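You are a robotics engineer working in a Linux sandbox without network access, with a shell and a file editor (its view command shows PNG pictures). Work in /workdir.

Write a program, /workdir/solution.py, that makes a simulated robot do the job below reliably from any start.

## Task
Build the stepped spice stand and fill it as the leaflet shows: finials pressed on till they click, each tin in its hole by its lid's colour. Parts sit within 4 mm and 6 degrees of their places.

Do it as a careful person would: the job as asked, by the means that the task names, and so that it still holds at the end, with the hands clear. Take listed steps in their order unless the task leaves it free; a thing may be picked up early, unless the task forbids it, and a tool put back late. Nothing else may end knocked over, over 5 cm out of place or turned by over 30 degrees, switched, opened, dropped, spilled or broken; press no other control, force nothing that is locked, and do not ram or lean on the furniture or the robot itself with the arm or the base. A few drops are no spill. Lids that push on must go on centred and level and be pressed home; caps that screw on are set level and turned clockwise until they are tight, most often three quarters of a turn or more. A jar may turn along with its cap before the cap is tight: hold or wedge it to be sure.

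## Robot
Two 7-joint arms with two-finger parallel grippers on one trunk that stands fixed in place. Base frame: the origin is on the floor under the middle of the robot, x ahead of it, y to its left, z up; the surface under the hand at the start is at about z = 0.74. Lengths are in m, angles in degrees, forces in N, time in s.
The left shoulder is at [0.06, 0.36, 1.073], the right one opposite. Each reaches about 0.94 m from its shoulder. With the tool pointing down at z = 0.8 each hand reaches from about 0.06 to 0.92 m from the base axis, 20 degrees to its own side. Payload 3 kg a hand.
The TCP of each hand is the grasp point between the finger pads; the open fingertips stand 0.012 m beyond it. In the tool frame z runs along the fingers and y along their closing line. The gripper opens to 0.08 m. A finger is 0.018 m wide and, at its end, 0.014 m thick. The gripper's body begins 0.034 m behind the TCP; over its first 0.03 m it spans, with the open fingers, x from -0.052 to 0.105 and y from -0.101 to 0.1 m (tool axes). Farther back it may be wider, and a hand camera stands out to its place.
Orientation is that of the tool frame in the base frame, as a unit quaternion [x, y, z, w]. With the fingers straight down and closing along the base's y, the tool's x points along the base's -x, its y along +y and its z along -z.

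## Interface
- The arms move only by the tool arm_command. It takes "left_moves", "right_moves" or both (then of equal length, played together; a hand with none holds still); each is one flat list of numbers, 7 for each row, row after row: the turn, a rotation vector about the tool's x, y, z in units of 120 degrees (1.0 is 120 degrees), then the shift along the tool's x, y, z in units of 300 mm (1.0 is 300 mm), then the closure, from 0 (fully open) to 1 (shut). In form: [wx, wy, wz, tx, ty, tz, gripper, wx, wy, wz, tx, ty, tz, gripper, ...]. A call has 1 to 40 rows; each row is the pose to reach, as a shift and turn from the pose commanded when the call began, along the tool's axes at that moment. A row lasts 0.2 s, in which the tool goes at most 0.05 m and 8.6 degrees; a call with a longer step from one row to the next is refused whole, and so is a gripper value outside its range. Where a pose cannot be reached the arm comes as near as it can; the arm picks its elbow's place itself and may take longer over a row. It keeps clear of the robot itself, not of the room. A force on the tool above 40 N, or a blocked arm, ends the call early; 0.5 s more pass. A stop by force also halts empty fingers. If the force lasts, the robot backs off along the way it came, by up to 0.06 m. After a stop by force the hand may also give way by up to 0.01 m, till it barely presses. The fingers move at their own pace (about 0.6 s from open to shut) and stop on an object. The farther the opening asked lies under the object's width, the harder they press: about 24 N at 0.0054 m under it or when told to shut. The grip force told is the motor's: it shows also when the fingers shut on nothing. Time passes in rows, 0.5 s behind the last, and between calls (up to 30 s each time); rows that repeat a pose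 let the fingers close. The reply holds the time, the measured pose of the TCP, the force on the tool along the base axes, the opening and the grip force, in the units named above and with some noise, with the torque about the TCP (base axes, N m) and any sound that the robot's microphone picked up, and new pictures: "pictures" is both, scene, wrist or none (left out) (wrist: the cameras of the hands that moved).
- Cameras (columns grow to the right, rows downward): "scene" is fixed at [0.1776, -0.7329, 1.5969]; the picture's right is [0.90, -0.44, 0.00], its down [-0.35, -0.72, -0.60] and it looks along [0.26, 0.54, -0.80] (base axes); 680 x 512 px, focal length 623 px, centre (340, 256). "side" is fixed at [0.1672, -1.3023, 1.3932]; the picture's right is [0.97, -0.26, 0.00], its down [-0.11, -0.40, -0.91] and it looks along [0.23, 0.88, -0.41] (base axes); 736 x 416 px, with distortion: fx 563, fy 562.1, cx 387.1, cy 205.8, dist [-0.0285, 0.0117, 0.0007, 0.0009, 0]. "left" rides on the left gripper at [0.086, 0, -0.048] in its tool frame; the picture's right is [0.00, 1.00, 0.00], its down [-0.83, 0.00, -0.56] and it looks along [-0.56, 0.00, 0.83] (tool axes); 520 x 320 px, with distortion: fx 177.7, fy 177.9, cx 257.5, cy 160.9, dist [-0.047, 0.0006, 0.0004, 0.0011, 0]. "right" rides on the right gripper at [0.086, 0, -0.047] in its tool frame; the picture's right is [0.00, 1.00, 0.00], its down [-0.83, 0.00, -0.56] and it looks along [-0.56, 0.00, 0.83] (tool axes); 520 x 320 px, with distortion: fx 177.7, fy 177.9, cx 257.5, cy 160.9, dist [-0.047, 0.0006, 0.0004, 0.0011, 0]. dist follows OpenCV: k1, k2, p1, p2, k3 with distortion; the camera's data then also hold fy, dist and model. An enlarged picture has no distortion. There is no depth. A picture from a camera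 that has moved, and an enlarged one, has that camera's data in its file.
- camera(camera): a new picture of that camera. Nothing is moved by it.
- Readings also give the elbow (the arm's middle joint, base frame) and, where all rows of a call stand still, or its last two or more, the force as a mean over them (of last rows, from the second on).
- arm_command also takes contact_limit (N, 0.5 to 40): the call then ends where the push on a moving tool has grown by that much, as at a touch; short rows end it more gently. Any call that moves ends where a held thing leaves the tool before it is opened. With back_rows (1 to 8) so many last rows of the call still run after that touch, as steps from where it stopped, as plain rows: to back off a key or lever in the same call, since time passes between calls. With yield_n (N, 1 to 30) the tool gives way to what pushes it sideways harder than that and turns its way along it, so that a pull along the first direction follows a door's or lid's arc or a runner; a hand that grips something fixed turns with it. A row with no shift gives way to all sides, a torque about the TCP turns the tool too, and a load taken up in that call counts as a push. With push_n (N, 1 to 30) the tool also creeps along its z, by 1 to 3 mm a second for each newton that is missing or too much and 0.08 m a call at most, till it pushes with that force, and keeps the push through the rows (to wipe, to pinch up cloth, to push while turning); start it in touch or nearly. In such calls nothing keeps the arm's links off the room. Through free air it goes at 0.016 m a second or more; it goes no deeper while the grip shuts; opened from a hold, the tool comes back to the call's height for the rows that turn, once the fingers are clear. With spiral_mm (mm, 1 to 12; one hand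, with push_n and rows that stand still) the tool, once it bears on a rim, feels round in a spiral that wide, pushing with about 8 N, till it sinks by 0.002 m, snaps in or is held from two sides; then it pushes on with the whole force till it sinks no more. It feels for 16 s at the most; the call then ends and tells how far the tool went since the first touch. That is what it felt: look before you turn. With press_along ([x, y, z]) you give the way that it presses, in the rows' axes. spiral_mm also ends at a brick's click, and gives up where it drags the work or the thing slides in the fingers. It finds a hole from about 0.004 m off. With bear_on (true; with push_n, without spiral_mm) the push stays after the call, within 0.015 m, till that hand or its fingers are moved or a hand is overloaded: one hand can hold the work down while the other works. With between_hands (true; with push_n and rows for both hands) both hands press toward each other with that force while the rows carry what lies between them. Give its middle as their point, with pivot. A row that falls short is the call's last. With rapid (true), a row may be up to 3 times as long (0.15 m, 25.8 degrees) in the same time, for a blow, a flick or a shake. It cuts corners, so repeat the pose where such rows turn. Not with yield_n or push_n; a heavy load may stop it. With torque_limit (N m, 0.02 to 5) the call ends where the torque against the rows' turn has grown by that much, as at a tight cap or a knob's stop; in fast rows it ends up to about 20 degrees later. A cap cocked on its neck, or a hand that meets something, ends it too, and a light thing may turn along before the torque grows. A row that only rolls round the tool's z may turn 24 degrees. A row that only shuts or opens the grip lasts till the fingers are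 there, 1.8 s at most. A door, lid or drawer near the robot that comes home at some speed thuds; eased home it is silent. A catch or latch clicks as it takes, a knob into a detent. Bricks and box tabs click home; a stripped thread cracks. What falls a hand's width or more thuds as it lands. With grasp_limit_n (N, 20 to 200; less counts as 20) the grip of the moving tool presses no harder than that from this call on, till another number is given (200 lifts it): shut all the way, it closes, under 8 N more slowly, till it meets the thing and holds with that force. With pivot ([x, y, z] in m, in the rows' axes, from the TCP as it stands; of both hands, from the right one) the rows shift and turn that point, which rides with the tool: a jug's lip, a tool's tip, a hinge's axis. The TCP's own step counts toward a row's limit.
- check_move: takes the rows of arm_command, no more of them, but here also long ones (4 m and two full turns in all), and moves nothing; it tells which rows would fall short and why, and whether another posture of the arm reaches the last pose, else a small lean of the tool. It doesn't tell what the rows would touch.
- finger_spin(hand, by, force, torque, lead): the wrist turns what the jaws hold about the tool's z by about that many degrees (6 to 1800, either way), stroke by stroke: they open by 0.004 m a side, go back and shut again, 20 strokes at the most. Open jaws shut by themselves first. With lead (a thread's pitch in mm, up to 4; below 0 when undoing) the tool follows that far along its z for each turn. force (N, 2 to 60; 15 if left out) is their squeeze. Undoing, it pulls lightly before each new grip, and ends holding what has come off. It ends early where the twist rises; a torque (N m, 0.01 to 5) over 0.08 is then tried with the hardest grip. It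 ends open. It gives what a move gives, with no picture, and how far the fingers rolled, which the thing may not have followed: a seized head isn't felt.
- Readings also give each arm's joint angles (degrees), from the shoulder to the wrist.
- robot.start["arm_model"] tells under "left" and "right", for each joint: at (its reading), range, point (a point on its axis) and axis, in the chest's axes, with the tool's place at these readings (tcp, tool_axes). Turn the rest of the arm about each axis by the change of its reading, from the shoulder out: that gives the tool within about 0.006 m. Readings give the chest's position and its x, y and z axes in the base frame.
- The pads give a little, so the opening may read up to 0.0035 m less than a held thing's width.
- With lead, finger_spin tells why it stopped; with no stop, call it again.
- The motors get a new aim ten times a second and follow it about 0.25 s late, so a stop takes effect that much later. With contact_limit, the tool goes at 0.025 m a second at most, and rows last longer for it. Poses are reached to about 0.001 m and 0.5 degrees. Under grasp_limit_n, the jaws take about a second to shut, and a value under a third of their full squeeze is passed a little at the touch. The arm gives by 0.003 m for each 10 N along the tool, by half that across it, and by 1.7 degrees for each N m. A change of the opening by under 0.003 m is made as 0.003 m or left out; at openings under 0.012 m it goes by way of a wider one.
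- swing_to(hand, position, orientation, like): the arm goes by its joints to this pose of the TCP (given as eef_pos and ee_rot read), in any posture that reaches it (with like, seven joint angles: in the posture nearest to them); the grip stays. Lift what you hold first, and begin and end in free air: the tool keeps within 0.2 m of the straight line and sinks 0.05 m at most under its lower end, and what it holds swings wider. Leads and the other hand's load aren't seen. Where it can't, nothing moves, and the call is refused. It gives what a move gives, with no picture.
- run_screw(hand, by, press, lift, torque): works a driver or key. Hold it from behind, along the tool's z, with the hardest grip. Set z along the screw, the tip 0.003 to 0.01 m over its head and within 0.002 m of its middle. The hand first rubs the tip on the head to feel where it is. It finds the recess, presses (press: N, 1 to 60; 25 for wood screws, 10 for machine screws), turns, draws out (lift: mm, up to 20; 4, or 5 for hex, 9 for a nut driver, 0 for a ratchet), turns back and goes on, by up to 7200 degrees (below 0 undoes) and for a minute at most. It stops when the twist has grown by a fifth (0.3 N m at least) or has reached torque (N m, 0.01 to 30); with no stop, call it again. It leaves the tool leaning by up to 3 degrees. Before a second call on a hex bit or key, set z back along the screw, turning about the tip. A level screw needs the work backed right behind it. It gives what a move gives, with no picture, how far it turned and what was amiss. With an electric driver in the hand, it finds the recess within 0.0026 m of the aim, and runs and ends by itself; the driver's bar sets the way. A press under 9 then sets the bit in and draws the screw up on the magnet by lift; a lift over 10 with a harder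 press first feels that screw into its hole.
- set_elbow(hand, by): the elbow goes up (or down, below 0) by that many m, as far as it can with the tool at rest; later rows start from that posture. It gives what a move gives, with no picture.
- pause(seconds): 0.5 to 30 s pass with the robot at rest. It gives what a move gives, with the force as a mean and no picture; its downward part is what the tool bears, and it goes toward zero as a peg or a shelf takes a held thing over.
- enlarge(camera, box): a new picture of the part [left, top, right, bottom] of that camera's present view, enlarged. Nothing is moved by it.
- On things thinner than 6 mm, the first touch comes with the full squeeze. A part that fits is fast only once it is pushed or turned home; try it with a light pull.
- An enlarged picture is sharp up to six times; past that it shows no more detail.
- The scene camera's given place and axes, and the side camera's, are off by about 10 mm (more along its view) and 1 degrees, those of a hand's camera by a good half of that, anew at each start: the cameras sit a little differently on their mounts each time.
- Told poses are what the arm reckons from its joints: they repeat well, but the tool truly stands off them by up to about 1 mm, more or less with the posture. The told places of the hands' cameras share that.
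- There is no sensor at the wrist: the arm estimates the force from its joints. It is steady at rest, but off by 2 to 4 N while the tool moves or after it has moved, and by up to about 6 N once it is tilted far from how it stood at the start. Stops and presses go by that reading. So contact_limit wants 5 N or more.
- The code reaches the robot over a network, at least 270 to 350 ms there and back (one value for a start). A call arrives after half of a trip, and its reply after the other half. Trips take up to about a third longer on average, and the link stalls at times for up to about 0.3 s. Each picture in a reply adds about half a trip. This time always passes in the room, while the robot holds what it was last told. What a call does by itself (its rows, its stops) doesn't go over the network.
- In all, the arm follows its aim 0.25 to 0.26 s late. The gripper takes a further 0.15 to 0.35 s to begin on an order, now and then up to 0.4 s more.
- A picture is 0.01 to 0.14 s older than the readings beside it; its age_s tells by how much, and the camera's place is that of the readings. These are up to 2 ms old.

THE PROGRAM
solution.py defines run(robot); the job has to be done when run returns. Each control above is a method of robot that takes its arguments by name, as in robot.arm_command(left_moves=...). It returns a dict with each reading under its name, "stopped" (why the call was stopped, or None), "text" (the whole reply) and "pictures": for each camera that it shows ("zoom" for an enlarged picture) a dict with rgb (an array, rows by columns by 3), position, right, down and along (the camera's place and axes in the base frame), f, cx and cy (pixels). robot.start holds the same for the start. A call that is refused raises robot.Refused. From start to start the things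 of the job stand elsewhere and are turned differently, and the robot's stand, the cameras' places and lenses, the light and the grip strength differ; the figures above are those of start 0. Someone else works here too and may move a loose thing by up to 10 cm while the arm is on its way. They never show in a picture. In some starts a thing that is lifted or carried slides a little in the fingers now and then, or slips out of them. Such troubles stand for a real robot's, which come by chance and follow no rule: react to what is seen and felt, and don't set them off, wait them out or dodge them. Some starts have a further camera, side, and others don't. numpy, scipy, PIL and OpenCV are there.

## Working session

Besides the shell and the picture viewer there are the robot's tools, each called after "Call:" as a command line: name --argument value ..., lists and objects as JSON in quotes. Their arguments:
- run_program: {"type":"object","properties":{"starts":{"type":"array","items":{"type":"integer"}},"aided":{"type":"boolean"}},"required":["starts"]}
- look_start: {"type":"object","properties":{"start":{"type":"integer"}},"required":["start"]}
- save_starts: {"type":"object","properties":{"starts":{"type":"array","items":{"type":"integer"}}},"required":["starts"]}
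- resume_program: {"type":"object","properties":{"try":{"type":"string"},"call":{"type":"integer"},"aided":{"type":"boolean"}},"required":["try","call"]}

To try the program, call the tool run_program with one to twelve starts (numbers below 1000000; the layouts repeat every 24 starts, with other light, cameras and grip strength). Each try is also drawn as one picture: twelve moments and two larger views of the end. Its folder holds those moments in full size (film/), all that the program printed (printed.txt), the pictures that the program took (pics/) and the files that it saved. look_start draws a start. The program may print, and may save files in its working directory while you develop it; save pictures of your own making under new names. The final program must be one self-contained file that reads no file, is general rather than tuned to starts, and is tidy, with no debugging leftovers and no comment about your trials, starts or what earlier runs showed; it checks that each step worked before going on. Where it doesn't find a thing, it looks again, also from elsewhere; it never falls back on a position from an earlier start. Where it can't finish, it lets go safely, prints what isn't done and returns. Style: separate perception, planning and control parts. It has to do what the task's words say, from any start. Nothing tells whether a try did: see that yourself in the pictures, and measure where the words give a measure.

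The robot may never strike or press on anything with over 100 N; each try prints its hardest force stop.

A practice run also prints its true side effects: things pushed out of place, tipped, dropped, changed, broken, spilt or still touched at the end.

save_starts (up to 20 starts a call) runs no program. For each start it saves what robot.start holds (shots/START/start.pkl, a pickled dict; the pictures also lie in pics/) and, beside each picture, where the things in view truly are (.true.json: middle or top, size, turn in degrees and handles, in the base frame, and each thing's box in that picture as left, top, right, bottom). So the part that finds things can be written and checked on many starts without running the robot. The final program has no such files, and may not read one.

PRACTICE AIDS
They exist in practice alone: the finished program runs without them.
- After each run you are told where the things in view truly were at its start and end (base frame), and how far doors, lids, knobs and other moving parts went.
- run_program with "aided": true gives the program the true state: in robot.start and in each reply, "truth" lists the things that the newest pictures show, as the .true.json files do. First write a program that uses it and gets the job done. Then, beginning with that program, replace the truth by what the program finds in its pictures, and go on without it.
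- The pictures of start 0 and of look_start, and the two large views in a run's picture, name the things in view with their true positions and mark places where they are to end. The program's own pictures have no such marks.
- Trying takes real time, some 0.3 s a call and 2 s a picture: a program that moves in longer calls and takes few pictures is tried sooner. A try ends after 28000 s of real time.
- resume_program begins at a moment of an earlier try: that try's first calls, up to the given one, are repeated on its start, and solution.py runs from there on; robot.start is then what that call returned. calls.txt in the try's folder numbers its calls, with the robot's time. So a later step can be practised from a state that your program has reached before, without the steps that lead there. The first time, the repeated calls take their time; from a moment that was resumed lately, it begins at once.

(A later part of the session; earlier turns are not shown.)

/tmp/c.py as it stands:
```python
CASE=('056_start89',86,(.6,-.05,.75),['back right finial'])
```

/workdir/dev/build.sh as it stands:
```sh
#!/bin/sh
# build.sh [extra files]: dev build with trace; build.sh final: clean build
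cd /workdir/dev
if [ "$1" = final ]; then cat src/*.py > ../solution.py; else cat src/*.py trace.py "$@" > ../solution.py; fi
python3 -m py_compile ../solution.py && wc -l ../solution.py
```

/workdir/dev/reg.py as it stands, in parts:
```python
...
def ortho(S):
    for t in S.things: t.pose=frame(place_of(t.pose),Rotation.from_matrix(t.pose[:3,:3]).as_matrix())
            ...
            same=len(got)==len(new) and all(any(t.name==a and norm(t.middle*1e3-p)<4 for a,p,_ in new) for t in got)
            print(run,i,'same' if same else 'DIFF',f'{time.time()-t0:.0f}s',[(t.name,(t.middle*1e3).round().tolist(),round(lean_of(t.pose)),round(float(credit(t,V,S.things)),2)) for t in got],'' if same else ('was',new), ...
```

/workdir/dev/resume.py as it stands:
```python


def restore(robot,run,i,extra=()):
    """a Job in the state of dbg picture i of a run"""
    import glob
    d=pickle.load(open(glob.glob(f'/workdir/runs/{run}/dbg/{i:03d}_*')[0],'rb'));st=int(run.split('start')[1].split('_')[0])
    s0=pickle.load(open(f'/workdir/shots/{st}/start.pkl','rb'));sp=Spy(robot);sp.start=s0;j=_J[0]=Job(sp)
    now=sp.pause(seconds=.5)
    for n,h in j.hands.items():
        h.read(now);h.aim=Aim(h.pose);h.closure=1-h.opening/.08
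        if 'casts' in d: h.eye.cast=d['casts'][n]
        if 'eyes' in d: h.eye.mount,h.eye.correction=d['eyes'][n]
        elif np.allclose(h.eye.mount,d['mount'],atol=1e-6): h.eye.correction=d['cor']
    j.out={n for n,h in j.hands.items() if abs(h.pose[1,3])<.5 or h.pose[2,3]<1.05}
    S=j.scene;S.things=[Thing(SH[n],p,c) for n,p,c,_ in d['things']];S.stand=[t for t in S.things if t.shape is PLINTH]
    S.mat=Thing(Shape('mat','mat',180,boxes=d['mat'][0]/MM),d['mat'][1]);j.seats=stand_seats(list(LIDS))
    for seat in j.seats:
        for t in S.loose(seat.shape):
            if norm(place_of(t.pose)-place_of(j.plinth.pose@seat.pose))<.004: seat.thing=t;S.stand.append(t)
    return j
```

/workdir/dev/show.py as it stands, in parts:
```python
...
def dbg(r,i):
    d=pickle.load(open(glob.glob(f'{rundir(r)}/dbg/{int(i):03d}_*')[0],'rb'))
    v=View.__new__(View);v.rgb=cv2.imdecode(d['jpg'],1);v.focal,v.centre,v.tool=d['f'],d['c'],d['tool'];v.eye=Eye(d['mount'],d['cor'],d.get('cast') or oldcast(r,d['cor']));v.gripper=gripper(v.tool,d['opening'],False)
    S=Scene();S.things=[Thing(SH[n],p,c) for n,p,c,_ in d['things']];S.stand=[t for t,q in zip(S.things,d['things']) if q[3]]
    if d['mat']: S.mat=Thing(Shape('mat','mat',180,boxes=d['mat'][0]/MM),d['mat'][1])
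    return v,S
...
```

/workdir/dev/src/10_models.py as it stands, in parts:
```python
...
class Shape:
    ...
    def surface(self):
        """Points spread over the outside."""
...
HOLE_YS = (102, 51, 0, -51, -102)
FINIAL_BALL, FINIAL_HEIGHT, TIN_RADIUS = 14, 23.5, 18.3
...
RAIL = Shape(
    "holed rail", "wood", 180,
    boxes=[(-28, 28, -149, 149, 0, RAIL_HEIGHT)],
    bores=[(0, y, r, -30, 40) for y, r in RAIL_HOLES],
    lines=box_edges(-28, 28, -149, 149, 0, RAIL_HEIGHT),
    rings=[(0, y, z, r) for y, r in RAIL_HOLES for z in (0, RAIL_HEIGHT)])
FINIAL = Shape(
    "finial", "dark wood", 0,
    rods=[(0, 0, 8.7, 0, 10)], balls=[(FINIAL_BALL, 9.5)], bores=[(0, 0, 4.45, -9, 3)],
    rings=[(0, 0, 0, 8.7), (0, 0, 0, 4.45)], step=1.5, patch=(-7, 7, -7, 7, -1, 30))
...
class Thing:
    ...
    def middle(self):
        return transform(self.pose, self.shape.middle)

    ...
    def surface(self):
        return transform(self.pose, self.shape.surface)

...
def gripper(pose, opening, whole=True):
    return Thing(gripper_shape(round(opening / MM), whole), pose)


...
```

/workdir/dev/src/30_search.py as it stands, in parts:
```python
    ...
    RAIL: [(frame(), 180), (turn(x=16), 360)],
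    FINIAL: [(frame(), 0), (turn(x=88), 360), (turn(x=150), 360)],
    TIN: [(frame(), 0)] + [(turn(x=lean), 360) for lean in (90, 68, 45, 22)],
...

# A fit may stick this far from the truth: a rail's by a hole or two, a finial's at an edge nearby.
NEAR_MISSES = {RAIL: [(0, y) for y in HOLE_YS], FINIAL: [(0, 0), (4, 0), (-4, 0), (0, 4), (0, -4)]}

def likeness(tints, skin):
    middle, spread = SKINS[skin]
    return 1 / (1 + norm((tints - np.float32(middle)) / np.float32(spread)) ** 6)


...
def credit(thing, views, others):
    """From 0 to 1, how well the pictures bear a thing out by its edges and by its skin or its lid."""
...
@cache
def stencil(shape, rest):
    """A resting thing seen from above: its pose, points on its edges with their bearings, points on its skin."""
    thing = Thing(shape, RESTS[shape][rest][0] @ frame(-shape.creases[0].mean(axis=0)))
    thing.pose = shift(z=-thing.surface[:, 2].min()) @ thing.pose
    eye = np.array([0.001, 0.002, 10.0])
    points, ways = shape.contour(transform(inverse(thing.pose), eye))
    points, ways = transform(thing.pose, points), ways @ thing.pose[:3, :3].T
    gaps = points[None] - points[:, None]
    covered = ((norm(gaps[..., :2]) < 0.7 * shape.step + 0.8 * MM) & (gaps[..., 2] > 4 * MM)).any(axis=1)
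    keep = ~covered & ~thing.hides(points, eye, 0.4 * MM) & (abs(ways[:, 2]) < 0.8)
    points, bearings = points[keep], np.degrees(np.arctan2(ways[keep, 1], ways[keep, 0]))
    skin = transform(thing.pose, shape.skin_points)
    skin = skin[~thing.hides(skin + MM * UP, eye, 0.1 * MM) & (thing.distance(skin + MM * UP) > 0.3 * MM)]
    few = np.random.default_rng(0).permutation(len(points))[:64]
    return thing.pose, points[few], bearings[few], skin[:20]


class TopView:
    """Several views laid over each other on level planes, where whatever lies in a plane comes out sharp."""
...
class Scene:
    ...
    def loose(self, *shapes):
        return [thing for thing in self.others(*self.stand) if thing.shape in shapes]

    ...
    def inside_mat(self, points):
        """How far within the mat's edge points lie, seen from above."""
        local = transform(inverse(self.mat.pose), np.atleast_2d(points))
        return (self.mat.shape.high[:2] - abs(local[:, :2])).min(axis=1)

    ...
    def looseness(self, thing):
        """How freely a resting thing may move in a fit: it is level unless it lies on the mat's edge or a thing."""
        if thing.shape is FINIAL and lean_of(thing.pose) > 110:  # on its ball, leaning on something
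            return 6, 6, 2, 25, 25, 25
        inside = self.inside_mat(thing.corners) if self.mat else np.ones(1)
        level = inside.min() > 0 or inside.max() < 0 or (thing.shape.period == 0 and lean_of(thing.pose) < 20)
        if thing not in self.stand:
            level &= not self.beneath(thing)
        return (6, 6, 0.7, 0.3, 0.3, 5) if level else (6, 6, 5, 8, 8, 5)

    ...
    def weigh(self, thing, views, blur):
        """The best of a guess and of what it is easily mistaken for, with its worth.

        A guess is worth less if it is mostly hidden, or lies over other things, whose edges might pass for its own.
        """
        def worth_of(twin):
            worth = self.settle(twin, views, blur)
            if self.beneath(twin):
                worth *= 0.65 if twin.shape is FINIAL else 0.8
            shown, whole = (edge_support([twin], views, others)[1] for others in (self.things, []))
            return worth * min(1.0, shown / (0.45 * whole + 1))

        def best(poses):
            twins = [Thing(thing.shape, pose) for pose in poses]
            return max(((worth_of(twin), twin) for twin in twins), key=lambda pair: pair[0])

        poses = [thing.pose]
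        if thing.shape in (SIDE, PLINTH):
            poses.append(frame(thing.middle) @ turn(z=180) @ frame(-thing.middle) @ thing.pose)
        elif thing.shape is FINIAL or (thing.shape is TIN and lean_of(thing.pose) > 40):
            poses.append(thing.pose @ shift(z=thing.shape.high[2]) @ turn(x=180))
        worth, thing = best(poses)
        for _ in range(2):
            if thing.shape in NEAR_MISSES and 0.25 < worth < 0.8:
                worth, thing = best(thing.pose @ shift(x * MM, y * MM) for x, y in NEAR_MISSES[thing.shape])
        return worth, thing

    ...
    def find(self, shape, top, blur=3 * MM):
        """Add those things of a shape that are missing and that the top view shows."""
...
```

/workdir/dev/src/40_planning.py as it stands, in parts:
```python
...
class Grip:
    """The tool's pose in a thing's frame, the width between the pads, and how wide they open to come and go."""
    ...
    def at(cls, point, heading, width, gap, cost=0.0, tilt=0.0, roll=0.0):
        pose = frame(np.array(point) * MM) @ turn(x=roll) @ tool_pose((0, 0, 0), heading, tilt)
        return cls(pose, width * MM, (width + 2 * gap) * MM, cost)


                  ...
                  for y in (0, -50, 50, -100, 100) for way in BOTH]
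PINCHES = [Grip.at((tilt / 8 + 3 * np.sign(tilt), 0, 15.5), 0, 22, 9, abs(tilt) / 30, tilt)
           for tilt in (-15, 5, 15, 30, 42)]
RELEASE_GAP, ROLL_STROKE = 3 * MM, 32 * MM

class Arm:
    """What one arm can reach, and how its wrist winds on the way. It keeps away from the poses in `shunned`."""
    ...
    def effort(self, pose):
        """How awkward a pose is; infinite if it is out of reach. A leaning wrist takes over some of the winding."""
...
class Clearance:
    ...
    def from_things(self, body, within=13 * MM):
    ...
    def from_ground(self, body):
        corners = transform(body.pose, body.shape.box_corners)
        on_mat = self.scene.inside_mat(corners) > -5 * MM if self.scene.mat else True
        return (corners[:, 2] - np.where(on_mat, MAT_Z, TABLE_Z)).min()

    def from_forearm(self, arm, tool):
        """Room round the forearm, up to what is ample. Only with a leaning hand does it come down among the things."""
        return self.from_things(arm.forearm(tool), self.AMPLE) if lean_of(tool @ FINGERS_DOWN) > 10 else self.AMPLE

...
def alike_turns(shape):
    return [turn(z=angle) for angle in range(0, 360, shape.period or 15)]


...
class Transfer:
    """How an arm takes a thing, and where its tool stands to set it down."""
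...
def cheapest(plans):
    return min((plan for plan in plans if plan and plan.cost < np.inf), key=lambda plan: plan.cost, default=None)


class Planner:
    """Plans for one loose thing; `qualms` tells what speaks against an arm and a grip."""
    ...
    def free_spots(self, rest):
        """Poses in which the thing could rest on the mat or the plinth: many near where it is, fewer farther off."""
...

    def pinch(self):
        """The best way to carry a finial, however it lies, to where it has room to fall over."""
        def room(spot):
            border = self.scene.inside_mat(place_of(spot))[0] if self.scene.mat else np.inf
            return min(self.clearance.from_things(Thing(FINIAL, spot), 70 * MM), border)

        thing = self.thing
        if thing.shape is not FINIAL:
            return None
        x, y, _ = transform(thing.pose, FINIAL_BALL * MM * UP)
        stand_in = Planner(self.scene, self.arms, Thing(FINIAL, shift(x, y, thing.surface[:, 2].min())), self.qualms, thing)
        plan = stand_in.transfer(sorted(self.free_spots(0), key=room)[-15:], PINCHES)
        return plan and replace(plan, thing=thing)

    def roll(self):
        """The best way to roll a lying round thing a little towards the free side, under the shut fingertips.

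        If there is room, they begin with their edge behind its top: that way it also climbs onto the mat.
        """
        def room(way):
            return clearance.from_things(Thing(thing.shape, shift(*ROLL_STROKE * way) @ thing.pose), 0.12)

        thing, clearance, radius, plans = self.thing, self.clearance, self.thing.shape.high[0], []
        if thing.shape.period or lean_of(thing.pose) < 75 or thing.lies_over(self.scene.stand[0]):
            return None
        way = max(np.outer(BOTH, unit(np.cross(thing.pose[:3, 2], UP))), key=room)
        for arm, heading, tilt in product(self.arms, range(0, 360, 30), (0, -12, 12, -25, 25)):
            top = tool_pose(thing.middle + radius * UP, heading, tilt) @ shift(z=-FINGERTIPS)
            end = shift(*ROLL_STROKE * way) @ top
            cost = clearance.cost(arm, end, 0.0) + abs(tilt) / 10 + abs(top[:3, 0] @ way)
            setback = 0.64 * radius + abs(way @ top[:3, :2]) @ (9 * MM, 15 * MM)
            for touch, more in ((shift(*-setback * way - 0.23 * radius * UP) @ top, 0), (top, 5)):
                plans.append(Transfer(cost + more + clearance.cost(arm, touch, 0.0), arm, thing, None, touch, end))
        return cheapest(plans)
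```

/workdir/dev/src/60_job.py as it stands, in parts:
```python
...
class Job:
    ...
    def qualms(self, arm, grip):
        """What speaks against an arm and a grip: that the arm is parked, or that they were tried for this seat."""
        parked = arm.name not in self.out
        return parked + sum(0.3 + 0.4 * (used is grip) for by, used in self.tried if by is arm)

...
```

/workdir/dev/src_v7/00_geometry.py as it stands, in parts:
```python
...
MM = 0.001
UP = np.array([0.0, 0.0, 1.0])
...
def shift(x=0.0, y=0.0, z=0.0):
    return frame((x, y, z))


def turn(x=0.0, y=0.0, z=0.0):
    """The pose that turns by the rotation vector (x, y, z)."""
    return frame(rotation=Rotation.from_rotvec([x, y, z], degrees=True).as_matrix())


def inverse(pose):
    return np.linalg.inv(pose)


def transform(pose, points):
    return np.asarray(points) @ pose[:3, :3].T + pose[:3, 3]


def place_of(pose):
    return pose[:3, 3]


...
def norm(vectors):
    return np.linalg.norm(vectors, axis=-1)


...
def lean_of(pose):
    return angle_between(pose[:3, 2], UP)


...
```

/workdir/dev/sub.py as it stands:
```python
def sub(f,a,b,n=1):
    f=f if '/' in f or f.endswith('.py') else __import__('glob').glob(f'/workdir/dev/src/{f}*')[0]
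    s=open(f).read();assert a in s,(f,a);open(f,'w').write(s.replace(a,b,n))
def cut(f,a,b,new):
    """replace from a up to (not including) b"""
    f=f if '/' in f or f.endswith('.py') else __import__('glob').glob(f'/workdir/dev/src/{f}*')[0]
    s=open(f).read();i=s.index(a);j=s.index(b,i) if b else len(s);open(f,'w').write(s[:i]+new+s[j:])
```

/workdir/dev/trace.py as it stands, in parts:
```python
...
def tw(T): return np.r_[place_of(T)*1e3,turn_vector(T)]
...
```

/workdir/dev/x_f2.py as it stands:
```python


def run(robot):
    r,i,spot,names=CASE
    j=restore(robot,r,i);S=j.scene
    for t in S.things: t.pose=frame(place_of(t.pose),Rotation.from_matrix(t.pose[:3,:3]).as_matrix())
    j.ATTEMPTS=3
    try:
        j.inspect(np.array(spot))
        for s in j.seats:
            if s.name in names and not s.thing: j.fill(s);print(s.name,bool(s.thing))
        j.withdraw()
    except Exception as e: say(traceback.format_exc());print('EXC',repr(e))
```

View /tmp/a.png

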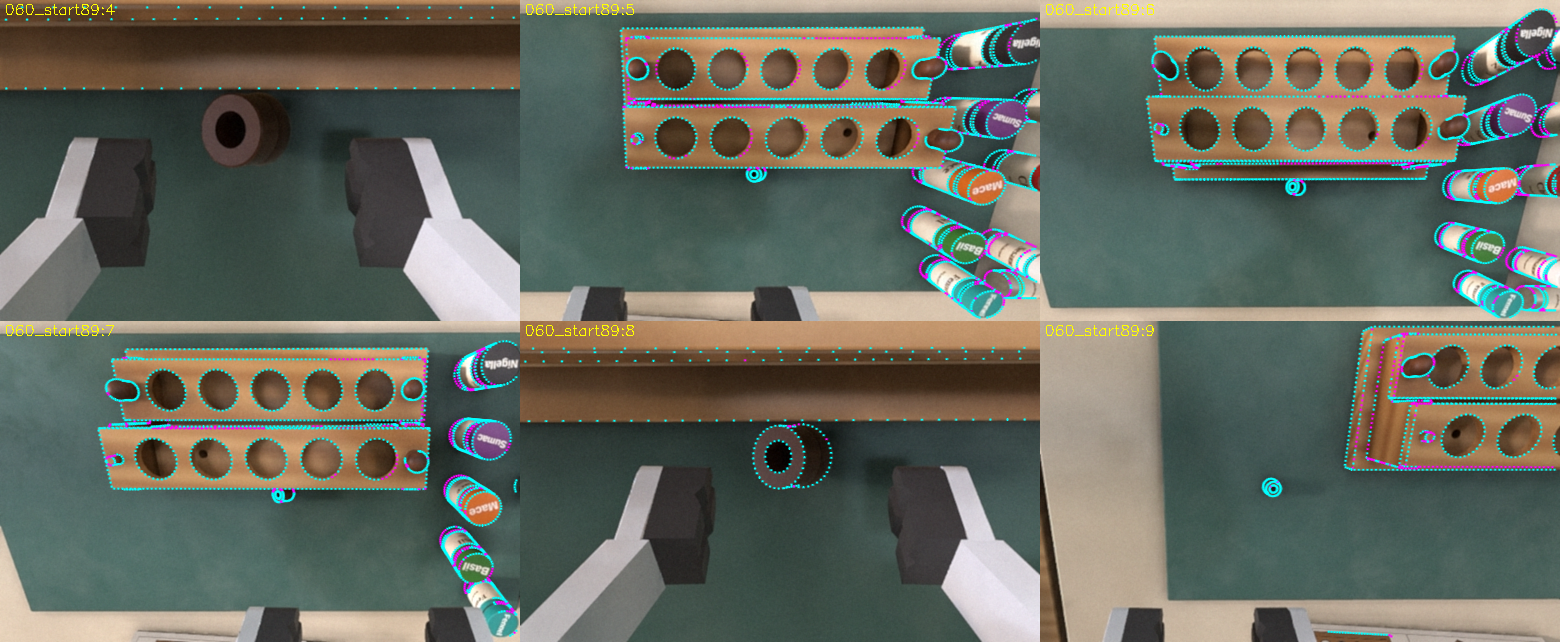

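```bash
cd /workdir/dev; cat > /tmp/ed.py <<'EOF'
from sub import *
cut('40','PINCHES = ','RELEASE_GAP, ROLL','''PINCHES = [Grip.at((tilt / 8 + 3 * np.sign(tilt), 0, 15.5), 0, 22, 9, (45 - tilt) / 10, tilt)
           for tilt in (-18, 5, 15, 30, 45)]
''')
cut('40','    def pinch(self):','    def roll(self):','''    def pinch(self):
        """The best way to pinch a finial, however it lies, and to tip it over where there is room."""
        def room(spot):
            border = self.scene.inside_mat(place_of(spot))[0] if self.scene.mat else np.inf
            return min(self.clearance.from_things(Thing(FINIAL, spot), 70 * MM), border)

        thing, plans = self.thing, []
        if thing.shape is not FINIAL:
            return None
        under_ball = shift(*transform(thing.pose, FINIAL_BALL * MM * UP)[:2], thing.surface[:, 2].min())
        for arm, spot in product(self.arms, sorted(self.free_spots(0), key=room)[-4:]):
            more, leave = self.leave(arm, PINCHES[0], spot)
            for grip in PINCHES:
                cost, take = self.take(arm, grip, under_ball)
                plans.append(Transfer(grip.cost + self.qualms(arm, grip) + cost + more, arm, thing, grip, take, leave))
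        return cheapest(plans)

''')
EOF
./py /tmp/ed.py; ./build.sh resume.py /tmp/c.py x_f2.py; cat /tmp/f3_*.txt | wc -l
```

```text
2191 ../solution.py
51
```

Call:
resume_program --try "056_start89" --call 217

```text
start 89: the program ran to its end; ended at 484 s after 20 calls; force stops 0; side effects: none; picture: runs/061_start89/film.png
truly, at the start (base frame, m): rack plinth middle [0.514, -0.045, 0.769], turned -90.0 degrees; stepped side middle [0.504, -0.245, 0.799], turned -90.0 degrees; stepped side middle [0.504, -0.295, 0.799], turned -90.0 degrees; riser block middle [0.686, -0.415, 0.769], turned 157.0 degrees; holed rail middle [0.647, -0.045, 0.756], turned -90.0 degrees; holed rail middle [0.757, -0.044, 0.756], turned 84.0 degrees; basil tin middle [0.665, 0.168, 0.792], turned -105.0 degrees; caraway tin middle [0.519, 0.268, 0.792], turned 93.0 degrees; chilli tin middle [0.591, 0.256, 0.792], turned -125.0 degrees; fennel tin middle [0.737, 0.207, 0.792], turned -13.0 degrees; juniper tin middle [0.444, 0.255, 0.792], turned -31.0 degrees; mace tin middle [0.597, 0.168, 0.792], turned -71.0 degrees; mustard tin middle [0.762, 0.337, 0.758], turned -180.0 degrees; nigella tin middle [0.461, 0.168, 0.792], turned -88.0 degrees; sesame tin middle [0.705, 0.289, 0.78], turned 165.0 degrees; sumac tin middle [0.529, 0.168, 0.792], turned -105.0 degrees
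truly, at the end (base frame, m): rack plinth middle [0.514, -0.045, 0.769], turned -90.0 degrees; stepped side middle [0.513, -0.181, 0.807], turned -90.0 degrees; stepped side middle [0.513, 0.093, 0.807], turned -90.0 degrees; riser block middle [0.544, -0.044, 0.789], turned -90.0 degrees; holed rail middle [0.482, -0.044, 0.806], turned 90.0 degrees; holed rail middle [0.544, -0.044, 0.841], turned 90.0 degrees; basil tin middle [0.665, 0.168, 0.792], turned -105.0 degrees; caraway tin middle [0.519, 0.268, 0.792], turned 93.0 degrees; chilli tin middle [0.591, 0.256, 0.792], turned -125.0 degrees; fennel tin middle [0.737, 0.207, 0.792], turned -13.0 degrees; juniper tin middle [0.444, 0.255, 0.792], turned -31.0 degrees; mace tin middle [0.597, 0.168, 0.792], turned -71.0 degrees; mustard tin middle [0.762, 0.337, 0.758], turned -180.0 degrees; nigella tin middle [0.461, 0.168, 0.792], turned -88.0 degrees; sesame tin middle [0.705, 0.289, 0.78], turned 165.0 degrees; sumac tin middle [0.529, 0.168, 0.792], turned -105.0 degrees
back right finial: no way to take the finial
back right finial: no way to take the finial
back right finial: no way to take the finial
back right finial False
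```

```bash
cd /workdir/dev; grep -v "    arm" ../runs/061_start89/trace.txt | cut -c1-200; cat > /tmp/x.py <<'EOF'
from reg import *
v,S=dbg('061_start89',1);ortho(S)
arms=[Arm(n,(0,0,1.073)) for n in('right','left')]
for f in S.loose(FINIAL):
    print(f.middle*1e3,lean_of(f.pose));t0=time.time()
    P=Planner(S,arms,f,lambda a,g:0)
    ub=shift(*transform(f.pose, FINIAL_BALL * MM * UP)[:2], f.surface[:, 2].min());print(tw(ub))
    for g in PINCHES+[Grip.at((t/8+3,0,15.5),0,22,9,0,t) for t in(34,38,40,42,44)]:
        tool=ub@g.pose;h=gripper(tool,g.wide);print(P.take(arms[0],g,ub)[0],arms[0].effort(tool),P.clearance.from_things(h)*1e3,P.clearance.from_ground(h)*1e3,P.clearance.from_forearm(arms[0],tool))
    for s in P.free_spots(0)[-10:]: print(tw(s)[:3],[P.leave(a,PINCHES[0],s)[0] for a in arms])
EOF
./py /tmp/x.py
```

```text
 420.9 c1    pau r 1 [0 0 0] {'seconds': 0.5} -> [544.2  92.5 902. ] F [1.1, 0.1, -2.9] w 0.024 0.1 q [13, 36, 34, 100, -25, 52, -32]
 428.9 c7 INSPECT [ 0.6  -0.05] gone ['finial'] new [('finial', [599.0, -49.0, 764.0], 149)] missing {} #1
 428.9 c7 TROUBLE bring no way to take the finial
 455.8 c13 INSPECT [ 0.6  -0.05] gone [] new [] missing {} #5
 455.8 c13 TROUBLE bring no way to take the finial
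 471.4 c19 INSPECT [ 0.6  -0.05] gone [] new [] missing {} #9
 471.4 c19 TROUBLE bring no way to take the finial
[599.344 -49.267 764.387] 149.40412844575053
[599.619 -48.155 753.397   0.      0.      0.   ]
inf 0.33521242146058666 -30.896178620375608 2.703090884559445 0.05472102029538992
inf 0.3315777088659506 -15.548389501354814 4.15818396764589 0.08
inf 0.3310745001035961 -12.202406671949454 2.976440708084338 0.08
inf 0.330323652461622 -8.220807901345731 2.0046171840625293 0.08
inf inf 5.726826783849006 2.0476796245583184 0.08
inf 0.45597528953943056 -7.007901079076603 1.91573502757858 0.08
inf 1.179565319641423 -1.6185663896728653 1.8998397082642393 0.08
3.6996116474292 1.5400180899131433 1.2124135934038216 1.9193002248691915 0.08
2.627976912432675 1.8990302982237743 4.056541986641266 1.9570086665173791 0.08
2.4858013652680113 2.2562049528490853 5.786844605936938 2.0129190912809847 0.08
[ 473.666 -335.53   752.   ] [np.float64(0.0004971608365365709), np.float64(1.0582030415459538)]
[ 513.111 -355.459  752.   ] [np.float64(6.609022911775256e-07), inf]
[ 592.    -375.387  752.   ] [np.float64(0.000253682053667782), inf]
[ 532.833 -375.387  752.   ] [np.float64(0.0003216322742596401), inf]
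[ 749.777 -355.459  752.   ] [np.float64(2.835766050171469e-07), inf]
[ 434.222 -355.459  752.   ] [np.float64(9.723016524999477e-07), np.float64(0.5588736963753047)]
[769.5   262.327 752.   ] [inf, inf]
[ 592.    -415.244  752.   ] [np.float64(0.0023993781718815214), inf]
[ 730.055 -395.316  752.   ] [np.float64(0.0006648569245219236), inf]
[ 710.333 -415.244  752.   ] [np.float64(0.001605936383498381), inf]
```

```bash
cd /workdir/dev; cat > /tmp/ed.py <<'EOF'
from sub import *
sub('40','(45 - tilt) / 10','(42 - tilt) / 10')
sub('40','(-18, 5, 15, 30, 45)','(-18, 5, 20, 33, 42)')
sub('40','sorted(self.free_spots(0), key=room)[-4:]','sorted(self.free_spots(0), key=room, reverse=True)[:6]')
EOF
./py /tmp/ed.py; ./build.sh resume.py /tmp/c.py x_f2.py; cat /tmp/f3_*.txt | wc -l
```

```text
2191 ../solution.py
69
```

Call:
resume_program --try "056_start89" --call 217

```text
start 89: the program ran to its end; ended at 619 s after 97 calls; force stops 0; side effects: none; picture: runs/062_start89/film.png
truly, at the start (base frame, m): rack plinth middle [0.514, -0.045, 0.769], turned -90.0 degrees; stepped side middle [0.504, -0.245, 0.799], turned -90.0 degrees; stepped side middle [0.504, -0.295, 0.799], turned -90.0 degrees; riser block middle [0.686, -0.415, 0.769], turned 157.0 degrees; holed rail middle [0.647, -0.045, 0.756], turned -90.0 degrees; holed rail middle [0.757, -0.044, 0.756], turned 84.0 degrees; basil tin middle [0.665, 0.168, 0.792], turned -105.0 degrees; caraway tin middle [0.519, 0.268, 0.792], turned 93.0 degrees; chilli tin middle [0.591, 0.256, 0.792], turned -125.0 degrees; fennel tin middle [0.737, 0.207, 0.792], turned -13.0 degrees; juniper tin middle [0.444, 0.255, 0.792], turned -31.0 degrees; mace tin middle [0.597, 0.168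, 0.792], turned -71.0 degrees; mustard tin middle [0.762, 0.337, 0.758], turned -180.0 degrees; nigella tin middle [0.461, 0.168, 0.792], turned -88.0 degrees; sesame tin middle [0.705, 0.289, 0.78], turned 165.0 degrees; sumac tin middle [0.529, 0.168, 0.792], turned -105.0 degrees
truly, at the end (base frame, m): rack plinth middle [0.514, -0.045, 0.769], turned -90.0 degrees; stepped side middle [0.513, -0.182, 0.807], turned -90.0 degrees; stepped side middle [0.513, 0.093, 0.807], turned -90.0 degrees; riser block middle [0.544, -0.044, 0.789], turned -90.0 degrees; holed rail middle [0.482, -0.044, 0.806], turned 90.0 degrees; holed rail middle [0.544, -0.045, 0.841], turned 90.0 degrees; basil tin middle [0.665, 0.168, 0.792], turned -105.0 degrees; caraway tin middle [0.519, 0.268, 0.792], turned 93.0 degrees; chilli tin middle [0.591, 0.256, 0.792], turned -125.0 degrees; fennel tin middle [0.737, 0.207, 0.792], turned -13.0 degrees; juniper tin middle [0.444, 0.255, 0.792], turned -31.0 degrees; mace tin middle [0.597, 0.168, 0.792], turned -71.0 degrees; mustard tin middle [0.762, 0.337, 0.758], turned -180.0 degrees; nigella tin middle [0.461, 0.168, 0.792], turned -88.0 degrees; sesame tin middle [0.705, 0.289, 0.78], turned 165.0 degrees; sumac tin middle [0.529, 0.168, 0.792], turned -105.0 degrees
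back right finial: no way to bring the back right finial to its place
back right finial True
```

```bash
cd /workdir/dev; grep -v "    arm" ../runs/062_start89/trace.txt | cut -c1-200; grep snap ../runs/062_start89/trace.txt | cut -c1-200; python3 show.py 062_start89 4r 8r 12r 16r 20r 21r
```

```text
 420.9 c1    pau r 1 [0 0 0] {'seconds': 0.5} -> [544.2  92.5 902. ] F [1.1, 0.1, -2.9] w 0.024 0.1 q [13, 36, 34, 100, -25, 52, -32]
 428.9 c7 INSPECT [ 0.6  -0.05] gone ['finial'] new [('finial', [599.0, -49.0, 764.0], 149)] missing {} #1
 428.9 c9 TAKE finial right 2.8 [ 8.25  0.   15.5 ] at [599.34 -49.27 764.39] lean 149 0 120
 456.0 c13 TOOK finial moved [-0.84 -1.05  1.74 -0.36 -1.17  0.02] cr 0.89  #4
 470.4 c20 SETDOWN
 478.8 c26 INSPECT [ 0.69 -0.02] gone [] new [] missing {} #5
 478.8 c28 TAKE finial right 2.1 [ 8.25  0.   15.5 ] at [694.53 -24.19 763.93] lean 108 -60 120
 491.5 c32 TOOK finial moved [ 0.66  0.37  0.01  5.32 -2.07  1.82] cr 0.88  #8
 505.3 c38 SETDOWN
 514.1 c44 INSPECT [ 0.69 -0.  ] gone [] new [] missing {} #9
 514.1 c46 TAKE finial right 2.8 [ 7.12  0.   15.5 ] at [694.24  -3.75 763.1 ] lean 179 -60 120
 526.4 c50 TOOK finial moved [-0.08  0.02 -1.17  1.37  1.36  0.05] cr 0.94  #12
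 541.8 c57 SETDOWN
 550.2 c63 INSPECT [ 0.69 -0.  ] gone ['finial'] new [('finial', [699.0, -13.0, 761.0], 88)] missing {} #13
 550.2 c65 TAKE finial right 4.5 [-4.  0. 14.] at [699.19 -12.71 761.11] lean 88 116 -45
 568.4 c69 TOOK finial moved [-0.73  0.62  0.37 -0.23  1.27  0.05] cr 0.73  #16
 581.5 c75 SETDOWN
 581.5 c75 TROUBLE bring no way to bring the back right finial to its place
 589.2 c81 INSPECT [ 0.51 -0.05] gone [] new [] missing {} #18
 589.2 c83 TAKE finial right 8.3 [-6.5  0.  17. ] at [698.99 -65.7  761.76] lean 88 -45 90
 598.4 c87 TOOK finial moved [ 0.07 -0.23  0.36 -0.2   0.85  0.03] cr 0.86  #21
 605.5 c90 sight back right finial slid [ 2.34 -0.85  0.27 -0.53 -4.87  0.61] stand [ 0.83  0.47 -0.29 -0.06] goal [ 0.98  0.64 -0.13 -0.06] off [-0.6  -1.97 32.42  5.    1.1   0.  ] cr 0.94 0.77 #22
 607.6 c92 sight back right finial slid [ 0.   -0.24 -0.02 -0.55 -0.34  0.49] stand [ 0.02  0.34  0.01 -0.05] goal [ 0.03  0.36  0.11 -0.05] off [-1.11 -0.74 13.76  0.34  0.91  0.  ] cr 0.73 0.74 #23
 610.8 c93 INSERTED back right finial [ 0.71  0.56  0.48 -0.21 -0.26  0.  ]
 614.0 c96 SEATED back right finial True [-0.08 -0.25  0.08  0.08 -0.03 -0.  ] 0.9 #24 cpu 38
 610.8 c93    arm r 9 [11.9  0.5 14.7] {'contact_limit': 7} -> [ 544.2 -185.9  865.5] F [1.4, -2.8, -2.2] w 0.0182 28.8 q [-55, 36, 66, 140, 21, 19, -107] heard: snap stopped in row 9 (right hand): LI
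```

View /tmp/a.png

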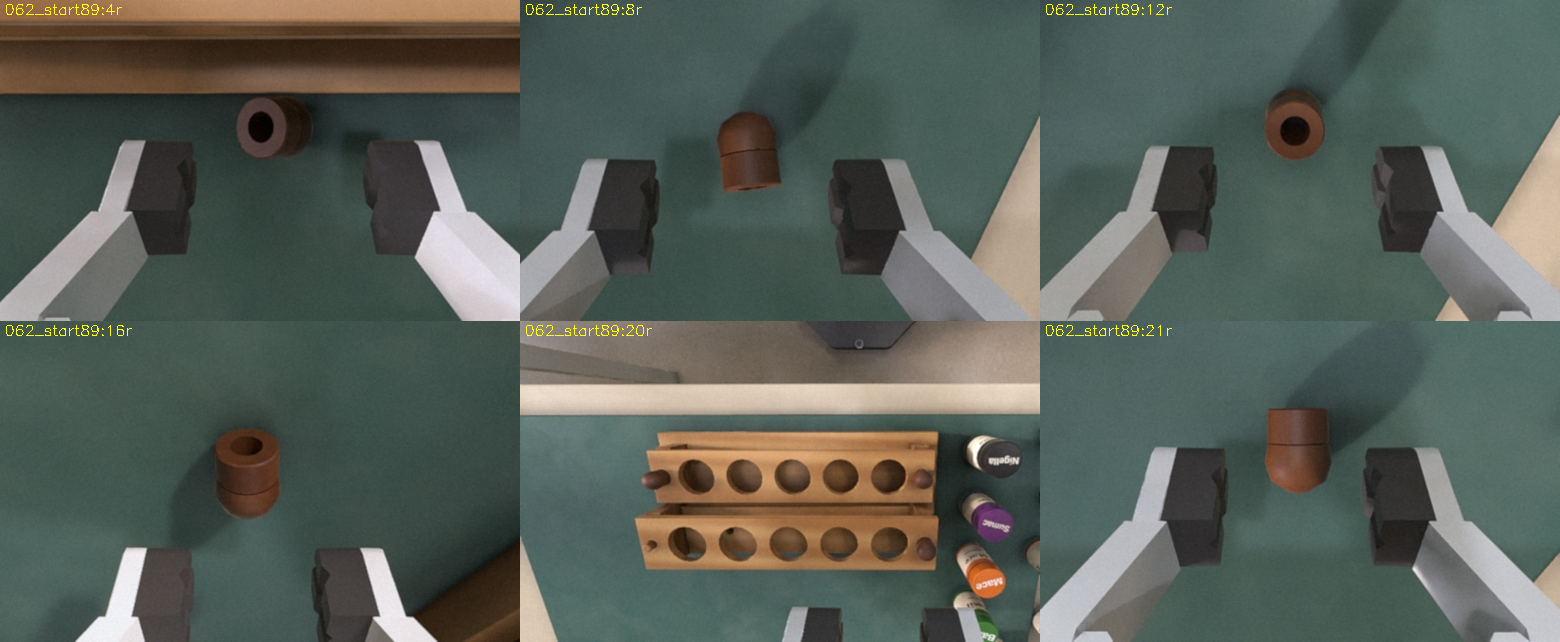

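```bash
cd /workdir/dev; cat > /tmp/ed.py <<'EOF'
from sub import *
cut('40','PINCHES = ','RELEASE_GAP, ROLL','''PINCHES = [Grip.at((tilt / 8 + 3 * np.sign(tilt), 0, 15.5), 0, 22, 9, 0, tilt) for tilt in (-18, 5, 20, 33, 42)]
''')
cut('40','        under_ball = shift','    def roll(self):','''        under_ball = shift(*transform(thing.pose, FINIAL_BALL * MM * UP)[:2], thing.surface[:, 2].min())
        spots = sorted(self.free_spots(0), key=room, reverse=True)[:6]
        for arm in self.arms if spots else []:
            more, leave = min((self.leave(arm, PINCHES[0], spot) for spot in spots), key=lambda option: option[0])
            for grip, spin in product(PINCHES, alike_turns(FINIAL)):
                take = under_ball @ spin @ grip.pose
                tipped = lean_of(leave @ inverse(take) @ thing.pose)
                cost = self.qualms(arm, grip) + self.clearance.cost(arm, take, grip.wide) + abs(tipped - 75) / 10
                plans.append(Transfer(cost + more, arm, thing, grip, take, leave))
        return cheapest(plans)

''')
EOF
./py /tmp/ed.py; ./build.sh resume.py /tmp/c.py x_f2.py; cat /tmp/f3_*.txt | wc -l
```

```text
2193 ../solution.py
107
```

Call:
resume_program --try "056_start89" --call 217

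```text
start 89: the program ran to its end; ended at 641 s after 96 calls; force stops 0; side effects: none; picture: runs/063_start89/film.png
truly, at the start (base frame, m): rack plinth middle [0.514, -0.045, 0.769], turned -90.0 degrees; stepped side middle [0.504, -0.245, 0.799], turned -90.0 degrees; stepped side middle [0.504, -0.295, 0.799], turned -90.0 degrees; riser block middle [0.686, -0.415, 0.769], turned 157.0 degrees; holed rail middle [0.647, -0.045, 0.756], turned -90.0 degrees; holed rail middle [0.757, -0.044, 0.756], turned 84.0 degrees; basil tin middle [0.665, 0.168, 0.792], turned -105.0 degrees; caraway tin middle [0.519, 0.268, 0.792], turned 93.0 degrees; chilli tin middle [0.591, 0.256, 0.792], turned -125.0 degrees; fennel tin middle [0.737, 0.207, 0.792], turned -13.0 degrees; juniper tin middle [0.444, 0.255, 0.792], turned -31.0 degrees; mace tin middle [0.597, 0.168, 0.792], turned -71.0 degrees; mustard tin middle [0.762, 0.337, 0.758], turned -180.0 degrees; nigella tin middle [0.461, 0.168, 0.792], turned -88.0 degrees; sesame tin middle [0.705, 0.289, 0.78], turned 165.0 degrees; sumac tin middle [0.529, 0.168, 0.792], turned -105.0 degrees
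truly, at the end (base frame, m): rack plinth middle [0.514, -0.045, 0.769], turned -90.0 degrees; stepped side middle [0.513, -0.181, 0.807], turned -90.0 degrees; stepped side middle [0.513, 0.093, 0.807], turned -90.0 degrees; riser block middle [0.544, -0.044, 0.789], turned -90.0 degrees; holed rail middle [0.482, -0.044, 0.806], turned 90.0 degrees; holed rail middle [0.544, -0.045, 0.841], turned 90.0 degrees; basil tin middle [0.665, 0.168, 0.792], turned -105.0 degrees; caraway tin middle [0.519, 0.268, 0.792], turned 93.0 degrees; chilli tin middle [0.591, 0.256, 0.792], turned -125.0 degrees; fennel tin middle [0.737, 0.207, 0.792], turned -13.0 degrees; juniper tin middle [0.444, 0.255, 0.792], turned -31.0 degrees; mace tin middle [0.597, 0.168, 0.792], turned -71.0 degrees; mustard tin middle [0.762, 0.337, 0.758], turned -180.0 degrees; nigella tin middle [0.461, 0.168, 0.792], turned -88.0 degrees; sesame tin middle [0.705, 0.289, 0.78], turned 165.0 degrees; sumac tin middle [0.529, 0.168, 0.792], turned -105.0 degrees
back right finial: the finial isn't where it was
back right finial: the finial isn't where it was
back right finial True
```

```bash
cd /workdir/dev; grep -v "    arm" ../runs/063_start89/trace.txt | cut -c1-200; grep snap ../runs/063_start89/trace.txt | cut -c1-200; cat /tmp/f3_*.txt | sort > /tmp/new.txt; cat /tmp/r0.txt /tmp/r1.txt | sort > /tmp/old.txt; wc -l /tmp/new.txt /tmp/old.txt; python3 - <<'EOF'
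import re,ast
def rd(f):
    D={}
    for l in open(f):
        m=re.match(r'(\S+ \d+) (\w+) \d+s (\[.*?\)\]|\[\])',l)
        D[m[1]]=(m[2],ast.literal_eval(m[3]),l[m.end():].strip())
    return D
A,B=rd('/tmp/old.txt'),rd('/tmp/new.txt')
import numpy as np
for k in B:
    if k in A:
        a,b=A[k][1],B[k][1]
        same=len(a)==len(b) and all(any(np.linalg.norm(np.subtract(p,q))<4 and abs(l-m)<15 for q,m,_ in a) for p,l,_ in b)
        if not same: print(k,B[k][0],'old',a,'new',b,B[k][2])
    elif B[k][0]!='same': print(k,'only new',B[k])
EOF
```

```text
 420.9 c1    pau r 1 [0 0 0] {'seconds': 0.5} -> [544.2  92.5 902. ] F [1.1, 0.1, -2.9] w 0.024 0.1 q [13, 36, 34, 100, -25, 52, -32]
 428.9 c7 INSPECT [ 0.6  -0.05] gone ['finial'] new [('finial', [599.0, -49.0, 765.0], 150)] missing {} #1
 428.9 c9 TAKE finial right 6.1 [ 8.25  0.   15.5 ] at [599.05 -49.29 765.22] lean 150 0 120
 452.1 c13 TOOK finial moved [-0.83 -1.68  2.63 -0.37 -1.83 -0.01] cr 0.87  #4
 466.2 c20 SETDOWN
 474.5 c26 INSPECT [ 0.69 -0.02] gone ['finial'] new [('finial', [697.0, -27.0, 757.0], 92)] missing {} #5
 474.5 c28 TAKE finial right 0.6 [ 3.62  0.   15.5 ] at [697.07 -27.17 757.36] lean 92 90 120
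 488.0 c30 TROUBLE take the finial isn't where it was
 496.0 c36 INSPECT [ 0.7  -0.03] gone [] new [('finial', [697.0, -27.0, 757.0], 92)] missing {} #9
 496.0 c38 TAKE finial right 1.3 [ 3.62  0.   15.5 ] at [697.07 -27.09 757.25] lean 92 90 120
 510.8 c40 TROUBLE take the finial isn't where it was
 518.8 c46 INSPECT [ 0.7  -0.03] gone [] new [('finial', [697.0, -27.0, 757.0], 88)] missing {} #13
 565.6 c63 INSPECT [ 0.7  -0.03] gone ['finial'] new [('finial', [718.0, -18.0, 761.0], 88)] missing {} #16
 565.6 c63 ROLLED finial right [ 678.05  -40.68  776.44 -173.87   46.59    0.  ] [722.73  -7.88 778.62]
 565.6 c65 TAKE finial right 4.3 [-4.  0. 14.] at [718.4  -17.74 760.99] lean 88 126 90
 584.4 c69 TOOK finial moved [-0.44  1.05  0.71 -0.25  0.51  0.02] cr 0.67  #19
 592.8 c74 SETDOWN
 597.5 c77 TAKE finial left 8.7 [-6.5  0.  17. ] at [730.7  -25.52 761.92] lean 88 91 -15
 608.9 c81 TOOK finial moved [ 0.41 -0.65  1.26 -0.16 -0.44 -0.02] cr 0.89  #20
 615.5 c84 sight back right finial slid [-0.29 -0.2  -0.04 -0.08 -3.4   0.1 ] stand [ 0.43  0.93 -0.79  0.56] goal [ 1.93  1.39 -0.77  0.56] off [-0.18 -2.3  35.71 -1.01 -3.25 -0.  ] cr 0.89 0.9 #21
 617.5 c86 sight back right finial slid [ 0.02 -0.03 -0.02 -0.06 -0.01  0.06] stand [ 0.44  0.65  0.14 -0.59] goal [-1.05  0.42  0.22 -0.59] off [ 1.07 -0.87 13.86  0.13 -0.09 -0.  ] cr 0.84 0.93 #22
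 620.8 c87 INSERTED back right finial [ 0.51 -0.04  1.31 -0.01 -0.2  -0.  ]
 624.0 c90 SEATED back right finial True [-1.03  0.46  1.5  -0.08  0.04  0.  ] 0.91 #23 cpu 56
 635.5 c94 PRESSED True
 635.5 c95 SEATED back right finial True [0.59 1.35 0.53 0.06 0.09 0.  ] 0.98 #24 cpu 56
 634.1 c93    arm l 20 [-0.2  0.3 29.5] {'contact_limit': 20} -> [ 544.4 -182.3  881.6] F [-0.2, 0.4, 2.1] w 0.0 22.2 q [46, 44, 4, 82, -3, 54, -40] heard: snap stopped in row 19 (left hand): LIM
  107 /tmp/new.txt
  107 /tmp/old.txt
  214 totalTraceback (most recent call last):
  File "<stdin>", line 8, in <module>
  File "<stdin>", line 6, in rd
    node_or_string = parse(node_or_string.lstrip(" \t"), mode='eval')
    return compile(source, filename, mode, flags,
                   _feature_version=feature_version, optimize=optimize)
  File "<unknown>", line 1
    [] ('was', [('finial', [359.0, 139.0, 839.0], 91)]
       ^
SyntaxError: '(' was never closed
```

```bash
cd /workdir/dev; cat > /tmp/cmp.py <<'EOF'
import re,ast,sys,numpy as np
def rd(f):
    D={}
    for l in open(f):
        m=re.match(r'(\S+ \d+) (\w+) \d+s (\[\]|\[.*?\)\])',l)
        D[m[1]]=(m[2],ast.literal_eval(m[3]),l[m.end():].strip())
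    return D
A,B=rd(sys.argv[1]),rd(sys.argv[2])
for k in B:
    if k in A:
        a,b=A[k][1],B[k][1]
        same=len(a)==len(b) and all(any(np.linalg.norm(np.subtract(p,q))<4 and abs(l-m)<15 for q,m,_ in a) for p,l,_ in b)
        if not same: print(k,B[k][0],'old',a,'new',b,B[k][2])
    elif B[k][0]!='same': print(k,'only new',B[k])
EOF
python3 /tmp/cmp.py /tmp/old.txt /tmp/new.txt; cat > /tmp/ed.py <<'EOF'
from sub import *
cut('30','# A fit may stick this far','def likeness','''
''')
sub('30','''@cache
def stencil''','''def near_misses(thing):
    """Where a thing may truly be if its fit has stuck: a rail's by a hole or two, a finial's at an edge nearby."""
    if thing.shape is RAIL:
        return [thing.pose @ shift(y=y * MM) for y in HOLE_YS]
    return [shift(x * MM, y * MM) @ thing.pose for x, y in ((0, 0), (4, 0), (-4, 0), (0, 4), (0, -4))]


@cache
def stencil''')
sub('30','''            if thing.shape in NEAR_MISSES and 0.25 < worth < 0.8:
                worth, thing = best(thing.pose @ shift(x * MM, y * MM) for x, y in NEAR_MISSES[thing.shape])''','''            if thing.shape in (RAIL, FINIAL) and 0.25 < worth < 0.8:
                worth, thing = best(near_misses(thing))''')
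sub('30','''(turn(x=88), 360), (turn(x=150), 360)]''','''(turn(x=88), 360), (turn(x=115), 360), (turn(x=155), 360)]''')
sub('30','''lean_of(thing.pose) > 110:  # on its ball, leaning on something''','''lean_of(thing.pose) > 100:  # on its ball it rests at any slant''')
EOF
./py /tmp/ed.py; sed -n 25,40p src/30_search.py; cat > /tmp/x.py <<'EOF'
from reg import *
for run,i,spot in [('063_start89',k,(.69,-.02)) for k in(5,9,13,16)]+[('062_start89',k,(.69,-.01)) for k in(5,9,13)]+[('060_start89',9,(.62,-.29)),('060_start89',13,(.65,-.29))]+[('056_start89',k,(.6,-.05)) for k in(65,79,88,92,100)]+[('056_start89',k,(.73,-.03)) for k in(57,71)]:
    V=[dbg(run,k)[0] for k in range(i,i+3)];S=dbg(run,i)[1];ortho(S)
    for t in S.loose(FINIAL):
        if norm(t.middle[:2]-spot)<.14: S.things.remove(t)
    b=list(S.things);t0=time.time();S.find(FINIAL,TopView(V,np.array(spot),(0.19,0.22)));got=[t for t in S.things if t not in b]
    print(run,i,f'{time.time()-t0:.0f}s',[((t.middle*1e3).round().tolist(),round(lean_of(t.pose)),round(float(credit(t,V,S.things)),2)) for t in got],flush=True)
EOF
./py /tmp/x.py
```

```text
033_start50 66 DIFF old [([592.0, -255.0, 764.0], 0, 0.68)] new [([590.0, -254.0, 767.0], 30, 0.61)] ('was', [])
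034_start7 39 same old [([526.0, -234.0, 758.0], 93, 0.56)] new [] 
044_start11 142 DIFF old [] new [([454.0, -212.0, 758.0], 88, 0.55)] ('was', [('finial', [454.0, -214.0, 761.0], 92)])
044_start11 63 same old [] new [([454.0, -214.0, 757.0], 92, 0.55)] 
045_start11 25 DIFF old [([508.0, 150.0, 808.0], 84, 0.52)] new [] ('was', [('finial', [503.0, 153.0, 823.0], 87), ('finial', [507.0, 149.0, 808.0], 92)])
046_start11 37 DIFF old [([507.0, 154.0, 812.0], 88, 0.52)] new [] ('was', [('finial', [505.0, 155.0, 822.0], 87)])
RESTS = {
    PLINTH: [(frame(), 180)],
    SIDE: [(turn(x=lean), 360) for lean in (0, 90, -90, 108, -108, 75, -75)],
    RISER: [(frame(), 180), (turn(y=14), 360), (turn(y=90), 180), (turn(x=10), 360)],
    RAIL: [(frame(), 180), (turn(x=16), 360)],
    FINIAL: [(frame(), 0), (turn(x=88), 360), (turn(x=115), 360), (turn(x=155), 360)],
    TIN: [(frame(), 0)] + [(turn(x=lean), 360) for lean in (90, 68, 45, 22)],
    LEAFLET: [(turn(y=-60), 90)],
}


def likeness(tints, skin):
    middle, spread = SKINS[skin]
    return 1 / (1 + norm((tints - np.float32(middle)) / np.float32(spread)) ** 6)


063_start89 5 9s [([696.0, -28.0, 761.0], 88, 0.7)]
063_start89 9 11s [([696.0, -28.0, 761.0], 92, 0.69)]
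063_start89 13 11s [([696.0, -28.0, 761.0], 88, 0.7)]
063_start89 16 12s [([719.0, -18.0, 761.0], 92, 0.75)]
062_start89 5 10s [([696.0, -24.0, 761.0], 88, 0.71)]
062_start89 9 2s [([694.0, -4.0, 763.0], 179, 0.78)]
062_start89 13 11s [([699.0, -13.0, 761.0], 88, 0.78)]
060_start89 9 1s [([611.0, -297.0, 764.0], 178, 0.86)]
060_start89 13 1s [([652.0, -297.0, 764.0], 179, 0.86)]
056_start89 65 3s [([599.0, -49.0, 764.0], 149, 0.76)]
056_start89 79 16s [([599.0, -49.0, 764.0], 149, 0.73)]
056_start89 88 15s [([600.0, -49.0, 764.0], 149, 0.75)]
056_start89 92 14s [([599.0, -49.0, 764.0], 149, 0.77)]
056_start89 100 13s [([599.0, -49.0, 765.0], 150, 0.74)]
056_start89 57 12s [([599.0, -48.0, 762.0], 149, 0.87)]
056_start89 71 13s [([600.0, -49.0, 764.0], 150, 0.86)]
```

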